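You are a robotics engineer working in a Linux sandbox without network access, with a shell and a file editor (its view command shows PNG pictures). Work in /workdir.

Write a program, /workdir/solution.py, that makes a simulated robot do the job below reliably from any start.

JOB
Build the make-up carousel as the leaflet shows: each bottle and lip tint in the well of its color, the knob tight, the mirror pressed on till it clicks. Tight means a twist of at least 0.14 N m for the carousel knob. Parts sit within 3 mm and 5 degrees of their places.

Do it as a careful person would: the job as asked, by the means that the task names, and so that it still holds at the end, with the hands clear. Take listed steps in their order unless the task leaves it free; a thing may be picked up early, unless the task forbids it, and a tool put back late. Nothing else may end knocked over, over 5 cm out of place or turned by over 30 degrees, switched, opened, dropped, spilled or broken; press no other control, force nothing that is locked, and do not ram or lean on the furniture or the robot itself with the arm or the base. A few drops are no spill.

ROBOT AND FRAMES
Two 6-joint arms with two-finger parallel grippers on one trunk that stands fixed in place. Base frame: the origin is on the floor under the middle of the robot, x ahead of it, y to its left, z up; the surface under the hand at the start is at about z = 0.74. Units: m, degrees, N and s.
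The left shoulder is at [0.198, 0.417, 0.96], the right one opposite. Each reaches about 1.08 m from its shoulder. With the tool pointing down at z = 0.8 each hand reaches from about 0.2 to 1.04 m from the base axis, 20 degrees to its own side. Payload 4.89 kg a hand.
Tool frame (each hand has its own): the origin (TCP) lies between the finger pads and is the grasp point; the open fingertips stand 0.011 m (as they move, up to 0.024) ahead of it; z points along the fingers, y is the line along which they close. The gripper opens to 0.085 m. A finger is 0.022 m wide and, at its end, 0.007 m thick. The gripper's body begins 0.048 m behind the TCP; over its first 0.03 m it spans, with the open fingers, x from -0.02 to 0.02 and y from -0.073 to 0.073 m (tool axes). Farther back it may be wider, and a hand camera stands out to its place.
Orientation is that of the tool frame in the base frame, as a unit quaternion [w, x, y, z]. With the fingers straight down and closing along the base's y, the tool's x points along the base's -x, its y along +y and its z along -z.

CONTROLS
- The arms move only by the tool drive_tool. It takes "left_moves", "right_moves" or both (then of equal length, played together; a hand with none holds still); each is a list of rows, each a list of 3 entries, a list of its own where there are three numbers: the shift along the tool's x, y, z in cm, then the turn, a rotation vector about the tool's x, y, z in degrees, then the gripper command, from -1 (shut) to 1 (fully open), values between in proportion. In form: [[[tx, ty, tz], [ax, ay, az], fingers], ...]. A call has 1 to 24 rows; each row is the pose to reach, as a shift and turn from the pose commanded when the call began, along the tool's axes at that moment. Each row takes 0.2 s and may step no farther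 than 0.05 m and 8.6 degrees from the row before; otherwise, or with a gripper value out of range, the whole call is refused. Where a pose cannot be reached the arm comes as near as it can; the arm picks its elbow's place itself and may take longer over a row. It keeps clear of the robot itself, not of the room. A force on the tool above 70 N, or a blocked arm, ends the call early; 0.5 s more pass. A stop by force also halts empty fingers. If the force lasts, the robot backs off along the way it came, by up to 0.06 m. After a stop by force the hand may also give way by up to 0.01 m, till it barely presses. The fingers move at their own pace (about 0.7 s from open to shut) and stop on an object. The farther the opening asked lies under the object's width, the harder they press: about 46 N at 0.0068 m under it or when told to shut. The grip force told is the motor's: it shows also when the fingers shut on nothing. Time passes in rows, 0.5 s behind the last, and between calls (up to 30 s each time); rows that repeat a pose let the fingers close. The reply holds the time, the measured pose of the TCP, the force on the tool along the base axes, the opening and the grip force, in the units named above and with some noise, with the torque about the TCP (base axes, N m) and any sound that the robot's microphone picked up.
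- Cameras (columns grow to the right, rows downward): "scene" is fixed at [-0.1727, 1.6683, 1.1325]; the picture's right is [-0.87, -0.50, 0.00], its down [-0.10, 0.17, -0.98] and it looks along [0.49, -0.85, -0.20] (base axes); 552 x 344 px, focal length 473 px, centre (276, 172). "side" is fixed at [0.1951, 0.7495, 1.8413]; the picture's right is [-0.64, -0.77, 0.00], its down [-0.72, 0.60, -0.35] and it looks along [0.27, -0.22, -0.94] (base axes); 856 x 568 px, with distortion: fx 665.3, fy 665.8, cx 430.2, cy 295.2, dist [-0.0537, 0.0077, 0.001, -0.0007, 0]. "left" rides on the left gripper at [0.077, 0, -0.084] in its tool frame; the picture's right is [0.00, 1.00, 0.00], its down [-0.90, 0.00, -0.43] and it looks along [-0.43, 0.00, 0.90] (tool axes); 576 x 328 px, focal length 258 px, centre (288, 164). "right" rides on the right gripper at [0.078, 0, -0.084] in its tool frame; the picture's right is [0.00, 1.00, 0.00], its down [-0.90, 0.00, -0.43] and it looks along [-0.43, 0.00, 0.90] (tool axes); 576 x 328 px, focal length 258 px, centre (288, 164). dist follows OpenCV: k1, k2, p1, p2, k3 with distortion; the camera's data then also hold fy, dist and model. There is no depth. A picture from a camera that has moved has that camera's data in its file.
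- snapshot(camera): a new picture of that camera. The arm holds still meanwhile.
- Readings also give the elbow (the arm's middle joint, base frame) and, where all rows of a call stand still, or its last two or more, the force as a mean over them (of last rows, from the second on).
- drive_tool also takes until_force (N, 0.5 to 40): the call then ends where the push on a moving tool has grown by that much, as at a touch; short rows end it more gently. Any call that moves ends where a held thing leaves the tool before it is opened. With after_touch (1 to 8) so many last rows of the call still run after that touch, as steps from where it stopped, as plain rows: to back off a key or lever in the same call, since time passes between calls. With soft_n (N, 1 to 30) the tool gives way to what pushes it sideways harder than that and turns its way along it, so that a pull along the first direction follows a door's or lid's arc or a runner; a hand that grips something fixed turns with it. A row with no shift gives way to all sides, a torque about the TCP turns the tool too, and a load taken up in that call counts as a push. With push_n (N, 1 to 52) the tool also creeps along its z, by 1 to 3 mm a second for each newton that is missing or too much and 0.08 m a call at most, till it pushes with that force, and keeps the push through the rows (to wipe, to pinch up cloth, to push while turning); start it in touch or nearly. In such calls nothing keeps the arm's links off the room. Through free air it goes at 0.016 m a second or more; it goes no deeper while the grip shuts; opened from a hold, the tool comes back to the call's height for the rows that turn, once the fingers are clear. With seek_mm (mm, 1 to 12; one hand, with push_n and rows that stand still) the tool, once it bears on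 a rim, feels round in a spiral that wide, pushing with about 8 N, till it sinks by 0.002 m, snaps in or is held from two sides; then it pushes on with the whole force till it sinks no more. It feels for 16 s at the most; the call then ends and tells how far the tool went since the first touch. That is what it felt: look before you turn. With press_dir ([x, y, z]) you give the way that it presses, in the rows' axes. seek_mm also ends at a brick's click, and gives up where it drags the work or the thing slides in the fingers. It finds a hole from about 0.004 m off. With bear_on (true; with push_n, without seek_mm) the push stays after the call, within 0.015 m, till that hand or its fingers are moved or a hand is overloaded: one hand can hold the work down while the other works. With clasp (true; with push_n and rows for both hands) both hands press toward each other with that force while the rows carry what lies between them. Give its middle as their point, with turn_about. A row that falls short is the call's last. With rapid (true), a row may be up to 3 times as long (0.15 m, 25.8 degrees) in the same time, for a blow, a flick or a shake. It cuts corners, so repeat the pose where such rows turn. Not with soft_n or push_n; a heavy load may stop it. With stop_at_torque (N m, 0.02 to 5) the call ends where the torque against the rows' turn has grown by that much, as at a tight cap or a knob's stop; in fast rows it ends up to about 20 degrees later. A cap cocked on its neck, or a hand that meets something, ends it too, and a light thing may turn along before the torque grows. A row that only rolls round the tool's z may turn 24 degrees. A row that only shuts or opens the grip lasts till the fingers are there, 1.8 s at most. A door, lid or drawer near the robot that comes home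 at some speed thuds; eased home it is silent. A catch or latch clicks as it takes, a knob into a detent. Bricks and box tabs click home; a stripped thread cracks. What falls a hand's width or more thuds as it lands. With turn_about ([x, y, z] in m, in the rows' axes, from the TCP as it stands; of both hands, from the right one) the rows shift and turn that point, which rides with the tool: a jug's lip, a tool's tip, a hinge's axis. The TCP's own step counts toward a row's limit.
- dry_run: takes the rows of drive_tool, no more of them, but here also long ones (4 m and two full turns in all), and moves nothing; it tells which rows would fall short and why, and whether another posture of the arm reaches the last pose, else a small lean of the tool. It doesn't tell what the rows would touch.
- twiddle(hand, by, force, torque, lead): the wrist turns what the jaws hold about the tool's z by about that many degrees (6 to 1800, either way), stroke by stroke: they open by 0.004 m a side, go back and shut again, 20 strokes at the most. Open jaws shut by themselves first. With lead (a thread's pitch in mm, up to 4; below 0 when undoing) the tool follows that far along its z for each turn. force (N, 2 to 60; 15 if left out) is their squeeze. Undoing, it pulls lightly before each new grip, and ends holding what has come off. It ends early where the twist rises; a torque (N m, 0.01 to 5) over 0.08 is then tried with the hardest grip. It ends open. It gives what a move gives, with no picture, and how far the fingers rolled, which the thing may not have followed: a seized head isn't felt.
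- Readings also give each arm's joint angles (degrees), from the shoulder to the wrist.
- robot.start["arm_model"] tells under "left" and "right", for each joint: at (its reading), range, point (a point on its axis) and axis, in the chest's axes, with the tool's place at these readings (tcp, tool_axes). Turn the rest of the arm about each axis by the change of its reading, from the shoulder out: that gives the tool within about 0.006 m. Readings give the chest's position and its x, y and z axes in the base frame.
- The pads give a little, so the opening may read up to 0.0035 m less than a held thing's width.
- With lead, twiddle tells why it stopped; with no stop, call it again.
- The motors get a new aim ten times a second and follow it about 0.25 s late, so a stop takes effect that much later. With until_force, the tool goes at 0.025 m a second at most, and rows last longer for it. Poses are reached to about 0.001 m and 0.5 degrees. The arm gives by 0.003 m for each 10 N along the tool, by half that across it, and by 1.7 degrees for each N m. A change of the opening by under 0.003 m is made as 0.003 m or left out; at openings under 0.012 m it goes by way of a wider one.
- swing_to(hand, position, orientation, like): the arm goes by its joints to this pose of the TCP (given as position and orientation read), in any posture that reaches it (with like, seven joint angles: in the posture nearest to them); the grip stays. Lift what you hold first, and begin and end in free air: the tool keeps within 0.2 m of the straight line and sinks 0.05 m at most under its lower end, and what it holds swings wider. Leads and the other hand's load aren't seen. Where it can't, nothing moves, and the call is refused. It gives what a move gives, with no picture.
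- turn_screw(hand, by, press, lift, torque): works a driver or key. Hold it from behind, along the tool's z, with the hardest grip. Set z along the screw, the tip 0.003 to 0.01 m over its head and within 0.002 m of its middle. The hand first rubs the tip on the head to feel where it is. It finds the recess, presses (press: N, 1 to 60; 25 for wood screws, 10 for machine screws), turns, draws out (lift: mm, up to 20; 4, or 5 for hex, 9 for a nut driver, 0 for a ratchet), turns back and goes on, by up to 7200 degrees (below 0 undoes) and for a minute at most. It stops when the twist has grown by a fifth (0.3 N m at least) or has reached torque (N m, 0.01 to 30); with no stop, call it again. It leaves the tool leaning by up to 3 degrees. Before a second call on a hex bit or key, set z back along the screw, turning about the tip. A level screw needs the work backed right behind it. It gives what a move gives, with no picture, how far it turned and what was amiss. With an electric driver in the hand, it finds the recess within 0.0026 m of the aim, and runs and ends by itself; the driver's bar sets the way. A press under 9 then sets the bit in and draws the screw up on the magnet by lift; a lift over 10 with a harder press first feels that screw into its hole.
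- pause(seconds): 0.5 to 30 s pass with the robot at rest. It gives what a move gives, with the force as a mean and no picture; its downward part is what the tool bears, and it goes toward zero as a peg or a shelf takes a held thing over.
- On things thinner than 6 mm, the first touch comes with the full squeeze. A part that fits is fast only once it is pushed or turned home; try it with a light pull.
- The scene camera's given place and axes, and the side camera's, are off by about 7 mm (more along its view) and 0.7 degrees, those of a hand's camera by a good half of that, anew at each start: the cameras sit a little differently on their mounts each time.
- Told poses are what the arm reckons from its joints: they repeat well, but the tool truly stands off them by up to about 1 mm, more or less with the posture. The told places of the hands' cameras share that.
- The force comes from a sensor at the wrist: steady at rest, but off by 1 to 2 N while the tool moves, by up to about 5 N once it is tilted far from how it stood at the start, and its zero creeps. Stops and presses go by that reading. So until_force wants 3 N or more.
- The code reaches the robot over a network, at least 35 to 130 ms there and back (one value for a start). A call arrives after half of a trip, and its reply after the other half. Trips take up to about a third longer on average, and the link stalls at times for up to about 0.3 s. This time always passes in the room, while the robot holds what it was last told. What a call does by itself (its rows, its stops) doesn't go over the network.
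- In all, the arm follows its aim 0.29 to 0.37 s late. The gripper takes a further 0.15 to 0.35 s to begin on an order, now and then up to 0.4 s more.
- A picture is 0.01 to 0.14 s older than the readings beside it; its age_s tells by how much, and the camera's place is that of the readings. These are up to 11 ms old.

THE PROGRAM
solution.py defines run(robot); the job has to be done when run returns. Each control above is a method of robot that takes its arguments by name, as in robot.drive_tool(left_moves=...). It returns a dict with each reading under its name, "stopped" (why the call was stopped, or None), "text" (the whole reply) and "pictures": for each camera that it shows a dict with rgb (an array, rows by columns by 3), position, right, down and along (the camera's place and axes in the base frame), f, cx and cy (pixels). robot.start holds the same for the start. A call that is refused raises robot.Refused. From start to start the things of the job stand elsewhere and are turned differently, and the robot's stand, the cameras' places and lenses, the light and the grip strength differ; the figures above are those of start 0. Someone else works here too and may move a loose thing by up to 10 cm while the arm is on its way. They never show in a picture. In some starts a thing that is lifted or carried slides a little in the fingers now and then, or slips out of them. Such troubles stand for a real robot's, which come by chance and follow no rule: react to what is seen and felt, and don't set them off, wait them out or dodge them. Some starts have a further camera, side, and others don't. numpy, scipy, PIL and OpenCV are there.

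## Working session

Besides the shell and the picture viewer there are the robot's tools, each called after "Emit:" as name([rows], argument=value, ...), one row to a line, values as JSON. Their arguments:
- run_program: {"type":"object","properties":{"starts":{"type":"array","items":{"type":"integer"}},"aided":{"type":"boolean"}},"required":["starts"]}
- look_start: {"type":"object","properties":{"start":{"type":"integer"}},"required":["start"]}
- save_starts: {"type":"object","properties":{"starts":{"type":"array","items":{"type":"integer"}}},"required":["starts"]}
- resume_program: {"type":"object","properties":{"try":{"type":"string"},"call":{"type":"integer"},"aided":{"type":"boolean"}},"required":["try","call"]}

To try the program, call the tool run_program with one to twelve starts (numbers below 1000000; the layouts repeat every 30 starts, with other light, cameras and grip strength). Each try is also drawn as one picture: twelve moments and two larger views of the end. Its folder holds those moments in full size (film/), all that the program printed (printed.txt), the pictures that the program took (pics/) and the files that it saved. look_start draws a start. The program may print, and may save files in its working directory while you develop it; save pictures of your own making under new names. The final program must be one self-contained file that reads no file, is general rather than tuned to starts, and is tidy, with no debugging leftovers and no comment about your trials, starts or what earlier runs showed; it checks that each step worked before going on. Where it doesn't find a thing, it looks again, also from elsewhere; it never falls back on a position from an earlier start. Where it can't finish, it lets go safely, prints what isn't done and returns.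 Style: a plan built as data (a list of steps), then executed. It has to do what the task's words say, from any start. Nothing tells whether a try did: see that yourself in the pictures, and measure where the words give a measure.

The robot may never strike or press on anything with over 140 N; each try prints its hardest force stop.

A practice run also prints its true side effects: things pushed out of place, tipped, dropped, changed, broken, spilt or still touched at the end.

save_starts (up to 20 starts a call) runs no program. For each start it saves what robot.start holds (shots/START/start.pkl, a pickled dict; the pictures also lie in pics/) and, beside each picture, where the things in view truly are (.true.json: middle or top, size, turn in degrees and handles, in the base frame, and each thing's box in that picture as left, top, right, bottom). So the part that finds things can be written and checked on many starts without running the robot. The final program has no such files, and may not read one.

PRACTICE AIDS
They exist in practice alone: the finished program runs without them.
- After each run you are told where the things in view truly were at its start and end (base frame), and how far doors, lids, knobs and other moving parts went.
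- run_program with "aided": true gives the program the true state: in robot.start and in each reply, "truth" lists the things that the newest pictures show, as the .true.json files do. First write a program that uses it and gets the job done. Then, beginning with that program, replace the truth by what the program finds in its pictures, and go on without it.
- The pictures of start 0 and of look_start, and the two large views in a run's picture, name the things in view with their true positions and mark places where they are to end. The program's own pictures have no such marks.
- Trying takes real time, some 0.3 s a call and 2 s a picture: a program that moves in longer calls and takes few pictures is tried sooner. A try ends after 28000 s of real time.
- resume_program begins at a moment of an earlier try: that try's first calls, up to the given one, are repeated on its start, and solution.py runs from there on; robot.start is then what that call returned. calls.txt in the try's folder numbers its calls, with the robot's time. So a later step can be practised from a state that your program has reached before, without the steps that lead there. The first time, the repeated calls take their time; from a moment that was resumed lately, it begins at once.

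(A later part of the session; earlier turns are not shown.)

View /workdir/runs/043_start126/film.png

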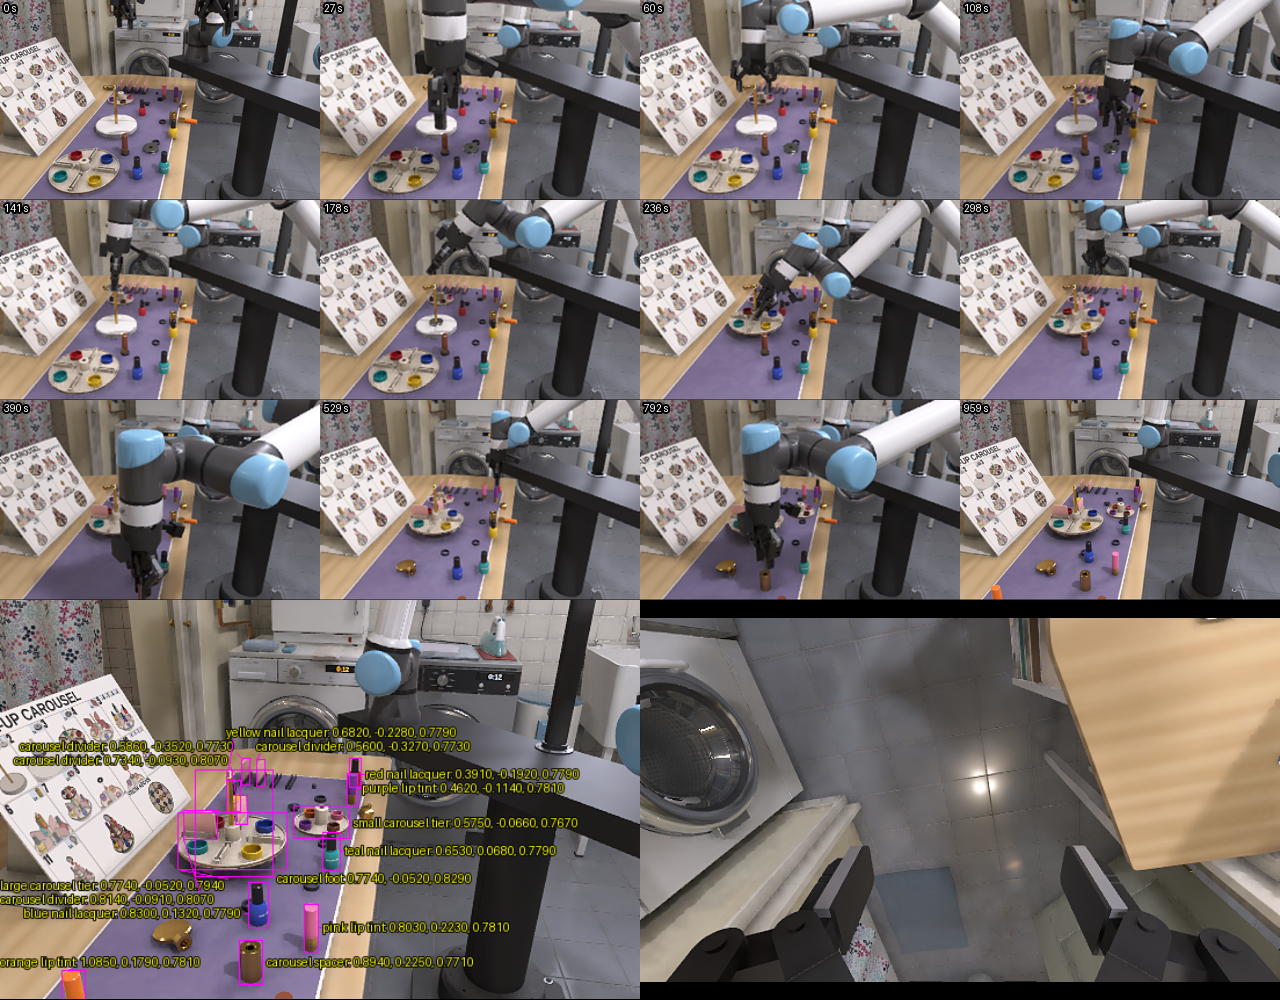

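```bash
cd /workdir && wc -l src/*.py && cat build.sh && cat src/a_geometry.py src/b_parts.py
```

```text
   222 src/a_geometry.py
   127 src/b_parts.py
    95 src/c_gripper.py
   335 src/d_fit.py
   132 src/f_scene.py
   315 src/g_hand.py
   291 src/h_search.py
   272 src/i_grasp.py
   292 src/j_look.py
   484 src/k_work.py
    32 src/l_plan.py
  2597 total
#!/bin/sh
# usage: build.sh [extra files appended]
cd /workdir && cat src/*.py "$@" > solution.py && python3 -m py_compile solution.py
import collections
import contextlib
import functools
import itertools
import math
from dataclasses import dataclass, replace

import cv2
import numpy as np
from scipy import ndimage
from scipy.spatial import KDTree
from scipy.spatial.transform import Rotation

# ---------------------------------------------------------------------------
# Frames and solids
# ---------------------------------------------------------------------------

MM = 0.001
UP = np.array([0.0, 0.0, 1.0])
BOX_CORNERS = np.array(list(itertools.product((-1.0, 1.0), repeat=3)))
RIM_POINTS = np.array([[np.cos(a), np.sin(a), z] for a in np.arange(20) * np.pi / 10 for z in (-1, 1)])


def unit(vector):
    vector = np.asarray(vector, float)
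    return vector / (np.linalg.norm(vector, axis=-1, keepdims=True) + 1e-12)


def dot(a, b):
    return (a * b).sum(-1)


def turn(x=0.0, y=0.0, z=0.0):
    """The rotation matrix of a rotation vector in degrees."""
    return cv2.Rodrigues(np.radians([float(x), float(y), float(z)]))[0]


def turn_of(matrix):
    """The rotation vector of a rotation matrix, in degrees."""
    return Rotation.from_matrix(matrix).as_rotvec(degrees=True)


def turn_onto(source, target):
    """The shortest rotation that takes one direction to another."""
    return Rotation.align_vectors([target], [source])[0].as_matrix()


def angle_between(a, b):
    return float(np.degrees(np.arccos(np.clip(unit(a) @ unit(b), -1.0, 1.0))))


def bearing_of(vector):
    return float(np.degrees(np.arctan2(vector[1], vector[0])))


def toward(degrees):
    return np.array([np.cos(np.radians(degrees)), np.sin(np.radians(degrees)), 0.0])


def wrap(degrees, period=360.0):
    return (degrees + period / 2) % period - period / 2


def flat_distance(a, b):
    return float(np.hypot(a[0] - b[0], a[1] - b[1]))


class Pose:
    """A rigid frame, or an array of them: its origin p and its axes, the columns of R."""

    def __init__(self, p=(0.0, 0.0, 0.0), R=None):
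        self.p = np.array(p, float)
        self.R = np.eye(3) if R is None else np.array(R, float)

    @classmethod
    def stack(cls, poses):
        return cls([pose.p for pose in poses], [pose.R for pose in poses])

    def __getitem__(self, index):
        return Pose(self.p[index], self.R[index])

    def __matmul__(self, other):
        if isinstance(other, Pose):
            return Pose(self.p + (self.R @ other.p[..., None])[..., 0], self.R @ other.R)
        origin = self.p if self.p.ndim == 1 else self.p[..., None, :]
        return np.asarray(other, float) @ self.R.swapaxes(-1, -2) + origin

    @property
    def inverse(self):
        return Pose(-self.R.T @ self.p, self.R.T)

    @property
    def axis(self):
        return self.R[..., 2]

    @property
    def tilt(self):
        return angle_between(self.axis, UP)

    def moved(self, shift):
        return Pose(self.p + shift, self.R)

    def raised(self, height):
        return self.moved(UP * height)

    def turned(self, rotation, about):
        return Pose(about + rotation @ (self.p - about), rotation @ self.R)

    def blend(self, other, share):
        rotation = turn(*(turn_of(self.R.T @ other.R) * share))
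        return Pose(self.p + (other.p - self.p) * share, self.R @ rotation)

    def gap(self, other):
        """Distance and angle to another frame."""
        return (float(np.linalg.norm(other.p - self.p)),
                float(np.linalg.norm(turn_of(self.R.T @ other.R))))


@dataclass
class Piece:
    """A cylinder about its z or a box, with its paint and the edges that show well."""
    pose: Pose
    half: np.ndarray
    round: bool
    paint: str = ""
    edges: str = ""

    @property
    def solid(self):
        return self.half[2] > 0

    def corners(self, grow=0.0):
        """The corners of the box, or points round both rims of the cylinder."""
        return self.pose @ ((RIM_POINTS if self.round else BOX_CORNERS) * (self.half + grow))


def cylinder(radius, low, high, paint="", edges="", at=(0.0, 0.0), axes=None):
    """A cylinder in millimetres; edges names its top rim, bottom rim and sides (t, b, s)."""
    frame = Pose(np.array([*at, 0.0][:3]) * MM, axes)
    return Piece(frame @ Pose([0, 0, (low + high) / 2 * MM]),
                 np.array([radius, radius, (high - low) / 2]) * MM, True, paint, edges)


def box(xs, ys, zs, paint="", edges="", frame=None):
    """A box from three ranges in millimetres; edges names those along x, y and z."""
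    spans = np.sort(np.array([xs, ys, zs], float)) * MM
    return Piece((frame or Pose()) @ Pose(spans.mean(1)), (spans[:, 1] - spans[:, 0]) / 2,
                 False, paint, edges)


class Solids:
    """Pieces, each in its place, laid out for ray casting and distance queries."""

    def __init__(self, *placed):
        poses = [pose @ piece.pose for pose, pieces in placed for piece in pieces if piece.solid]
        self.pieces = [piece for _, pieces in placed for piece in pieces if piece.solid]
        self.p = np.array([pose.p for pose in poses]).reshape(-1, 3)
        self.R = np.array([pose.R for pose in poses]).reshape(-1, 3, 3)
        self.half = np.array([piece.half for piece in self.pieces]).reshape(-1, 3)
        self.round = np.array([piece.round for piece in self.pieces], bool)

    def corners(self):
        return np.vstack([Pose(p, R) @ piece.pose.inverse @ piece.corners()
                          for p, R, piece in zip(self.p, self.R, self.pieces)])

    def distance(self, points):
        """Signed distance of each point to the nearest piece."""
        local = np.abs((points[None] - self.p[:, None]) @ self.R)
        radial = np.hypot(local[self.round, :, 0], local[self.round, :, 1])
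        local[self.round, :, 0], local[self.round, :, 1] = radial, 0.0
        out = local - self.half[:, None]
        outside = np.sqrt((np.maximum(out, 0.0) ** 2).sum(2))
        return (outside + np.minimum(out.max(2), 0.0)).min(0, initial=np.inf)

    def cast(self, origin, rays, grow=0.0):
        """Where each ray first meets a piece, in lengths of the ray, and which piece."""
        if not self.pieces:
            return np.full(len(rays), np.inf), np.zeros(len(rays), int)
        half = np.maximum(self.half + grow, 1e-6)[:, None]
        start = (origin - self.p)[:, None] @ self.R
        way = rays[None] @ self.R + 1e-12
        ends = (-half - start) / way, (half - start) / way
        enter, leave = np.minimum(*ends), np.maximum(*ends)
        enter, leave = enter.max(2), leave.min(2)
        o, d = start[self.round, :, :2], way[self.round, :, :2]
        a, b = (d * d).sum(2), (o * d).sum(2)
        square = b * b - a * ((o * o).sum(2) - half[self.round, :, 0] ** 2)
        root = np.sqrt(np.maximum(square, 0.0))
        enter[self.round] = np.maximum(enter[self.round],
                                       np.where(square > 0, (-b - root) / a, np.inf))
        leave[self.round] = np.minimum(leave[self.round], (root - b) / a)
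        depth = np.where((enter < leave) & (enter > 0), enter, np.inf)
        return depth.min(0), depth.argmin(0)

    def lowest(self, frame=Pose()):
        """The height of the lowest point, with the pieces given in that frame."""
        drop = np.abs(frame.R[2] @ self.R) * self.half
        across = np.where(self.round, np.hypot(drop[:, 0], drop[:, 1]), drop[:, 0] + drop[:, 1])
        return float(((frame @ self.p)[:, 2] - across - drop[:, 2]).min())


def extent_of(pieces):
    """A radius about their frame's origin that holds all the pieces."""
    return max(math.hypot(*piece.pose.p) + math.hypot(*piece.half[piece.round:]) for piece in pieces)


def surface_points(pieces, spacing):
    """Points that cover the surfaces of the pieces."""
    clouds = []
    for piece in Solids((Pose(), pieces)).pieces:
        ticks = [np.linspace(-h, h, int(np.ceil(2 * h / spacing)) + 1) for h in piece.half]
        grid = np.stack(np.meshgrid(*ticks), -1).reshape(-1, 3)
        grid = grid[(np.abs(grid) >= piece.half - 1e-9).any(1)]
        if piece.round:
            square = np.abs(grid[:, :2]).max(1, keepdims=True)
            grid[:, :2] = unit(grid[:, :2]) * square
        clouds.append(piece.pose @ grid)
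    cloud = np.vstack(clouds)
    return cloud[np.unique(np.round(cloud / (0.6 * spacing)), axis=0, return_index=True)[1]]


# ---------------------------------------------------------------------------
# The parts of the kit. Each frame stands in the middle of the part's underside.
# ---------------------------------------------------------------------------

BOTTLES = ("red", "teal", "yellow", "blue")
TINTS = ("pink", "orange", "purple", "brown")
KIT = ("foot", "bearing", "large tier", *["divider"] * 4, *[f"{colour} bottle" for colour in BOTTLES], "spacer",
       "small tier", "washer", "knob", *[f"{colour} tint" for colour in TINTS], "mirror")
LARGE_PARTS = ["foot", "large tier", "small tier"]
TABLE_LEVEL, TRAY_THICKNESS = 0.740, 0.008
PLATE = 5.2
SLOT_RADIUS = 57.0
MIRROR_RADIUS, MIRROR_CENTRE = 26.0, 41.0
WELLS = {colour: toward(45 + 90 * i)[:2] * 65.0 for i, colour in enumerate(BOTTLES)}
WELLS |= {colour: toward(90 * i)[:2] * 38.0 for i, colour in enumerate(TINTS)}


def rim(radius, level, at=(0.0, 0.0)):
    """A round edge that takes up no room, as that of a hole or a thin lip."""
    return cylinder(radius, level, level, "", "t", at)


def slot_pieces(index):
    frame = Pose(R=turn(z=90 * index))
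    return [box((35, 81), (side * 2.25, side * 5.25), (PLATE, 16.6), "cream", "x", frame)
            for side in (-1, 1)] + [
        box((start, start + 3), (-5.3, 5.3), (PLATE, 15), "cream", "", frame)
        for start in (25.5, 85.6)]


def well_pieces(colours, radius, top):
    return [cylinder(radius, PLATE, top, colour, "tbs", WELLS[colour]) for colour in colours]


def mirror_layer(radius, back, front, paint, edges):
    """A layer of the mirror's plate, whose glass faces -y."""
    return cylinder(radius, back, front, paint, edges, (0, 0, MIRROR_CENTRE), turn(x=90))


@dataclass
class Shape:
    """A kind of part.

    symmetry: the turn about its axis after which it looks the same, 0 for a round part.
    flips: either end may be up. tilts: the tilts at which it can rest.
    """
    pieces: list
    height: float
    symmetry: float = 0.0
    flips: bool = False
    tilts: tuple = (0,)

    def __post_init__(self):
        self.cloud = surface_points(self.pieces, 4 * MM)
        self.middle = UP * self.height / 2
        self.radius = float(np.hypot(self.cloud[:, 0], self.cloud[:, 1]).max())
        self.shiny = {piece.paint for piece in self.pieces} <= {"gold", "steel", ""}
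        self.extent = float(np.linalg.norm(self.cloud - self.middle, axis=1).max())

    def stances(self):
        """Its poses at rest, with its middle over the origin."""
        poses = [Pose(-turn(x=tilt) @ self.middle, turn(x=tilt)) for tilt in self.tilts]
        poses = [pose.raised(-Solids((pose, self.pieces)).lowest()) for pose in poses]
        return [Pose() if pose.tilt < 1 else pose for pose in poses]


SHAPES = {
    "foot": Shape([cylinder(60, 0, 4), cylinder(70, 4, 17, "marble", "tb"), cylinder(67.1, 17, 20.3, "marble", "t"),
                   cylinder(4.7, 20.3, 146.5, "", "s"), cylinder(3.9, 146.5, 160.3, "", "ts")], 0.1615),
    "bearing": Shape([cylinder(23.8, 0.3, 8.5, "steel", "tb"), rim(5.1, 8.5)], 0.0088, 0, True, (0, 15)),
    "large tier": Shape([cylinder(92, 0, PLATE, "cream"), rim(92.2, 7.7), cylinder(13, PLATE, 33.5, "cream", "ts"),
                         rim(5.1, 33.5), *well_pieces(BOTTLES, 17.05, 16.0),
                         *[piece for i in range(4) for piece in slot_pieces(i)]], 0.034, 360),
    "divider": Shape([box((-28, 28), (-2, 2), (2, 40.5), "rose", "z"), box((-26, 26), (-2, 2), (0, 3), "rose"),
                      box((-18.5, 18.5), (-2, 2), (0, 50), "rose", "x"),
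                      *[cylinder(radius, -2, 2, "rose", "s", (side * (28 - radius), 0, level), turn(x=90))
                        for side in (-1, 1) for radius, level in ((2, 2), (9.5, 40.5))]], 0.050, 180, tilts=(0, 90)),
    "spacer": Shape([cylinder(12.7, 0, 45.9, "gold", "tbs"), rim(6.7, 45.9)], 0.046, 0, True, (0, 90)),
    "small tier": Shape([cylinder(54, 0, PLATE, "cream"), rim(54.3, 7.7), cylinder(12.9, PLATE, 37.6, "cream", "ts"),
                         rim(5.2, 37.6), *well_pieces(TINTS, 12.0, 16.4)], 0.038, 360),
    "washer": Shape([cylinder(12.8, 0, 1.5, "iron", "t"), rim(4.4, 1.5)], 0.0015, 0, True),
    "knob": Shape([cylinder(13.5, 0, 1.5, "gold"), cylinder(15, 1.5, 15.7, "gold", "tbs"),
                   cylinder(12, 15.7, 19.2, "gold"), cylinder(5, 19.2, 29, "gold", "ts"), rim(4.2, 0)], 0.0295, tilts=(0, 22, 90, 127)),
    "mirror": Shape([cylinder(10.7, 0, 12.2, "gold", "tbs"), cylinder(6, 12.2, 16, "gold"),
                     mirror_layer(24, -3.5, -1.5, "gold", "b"), mirror_layer(MIRROR_RADIUS, -1.5, 3.5, "gold", "tbs"),
                     mirror_layer(23.5, 3.0, 3.7, "", "t")], 0.067, 360, tilts=(97, -97)),
    "cup": Shape([cylinder(12.3, 0, 6, "shade", "tb"), rim(9.6, 6)], 0.006),
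    "peg": Shape([cylinder(4.2, 0, 10, "shade", "tbs")], 0.010),
    "pedestal": Shape([cylinder(8, 0, 8.8), cylinder(4.2, 8.8, 14.8, "", "t")], 0.015),
    "rack": Shape([box((-35, 35), (side * 2.4, side * 6.4), (0, 10)) for side in (-1, 1)], 0.010, 180),
}
SHAPES |= {f"{colour} bottle": Shape([cylinder(12, 0, 1.8, colour), cylinder(13.7, 1.8, 28, colour, "bs"),
                                      cylinder(11.5, 28, 33.6, colour), cylinder(7.85, 33.6, 61, "black", "tbs")],
                                     0.062, tilts=(0, 90))
           for colour in BOTTLES}
SHAPES |= {f"{colour} tint": Shape([cylinder(8.6, 0.5, 22, "gold", "bs"), cylinder(9, 22, 65.3, colour, "tbs")],
                                   0.066, tilts=(0, 90))
           for colour in TINTS}

# Parts that come on a stand, with the height at which they rest on it.
STANDS = {"divider": ("rack", 0.0), "washer": ("pedestal", 8.8 * MM)}
SHAPES |= {f"{kind} on {stand}": Shape(
    [replace(piece, pose=piece.pose.raised(height)) for piece in SHAPES[kind].pieces] + SHAPES[stand].pieces,
    SHAPES[kind].height + height, SHAPES[kind].symmetry) for kind, (stand, height) in STANDS.items()}


@dataclass(eq=False)
class Thing:
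    """A part as the program believes it to stand."""
    kind: str
    pose: Pose
    score: float = 0.0
    host: "Thing" = None

    @property
    def shape(self):
        return SHAPES[self.kind]

    @property
    def placed(self):
        return self.pose, self.shape.pieces

    @property
    def middle(self):
        return self.pose @ self.shape.middle
```

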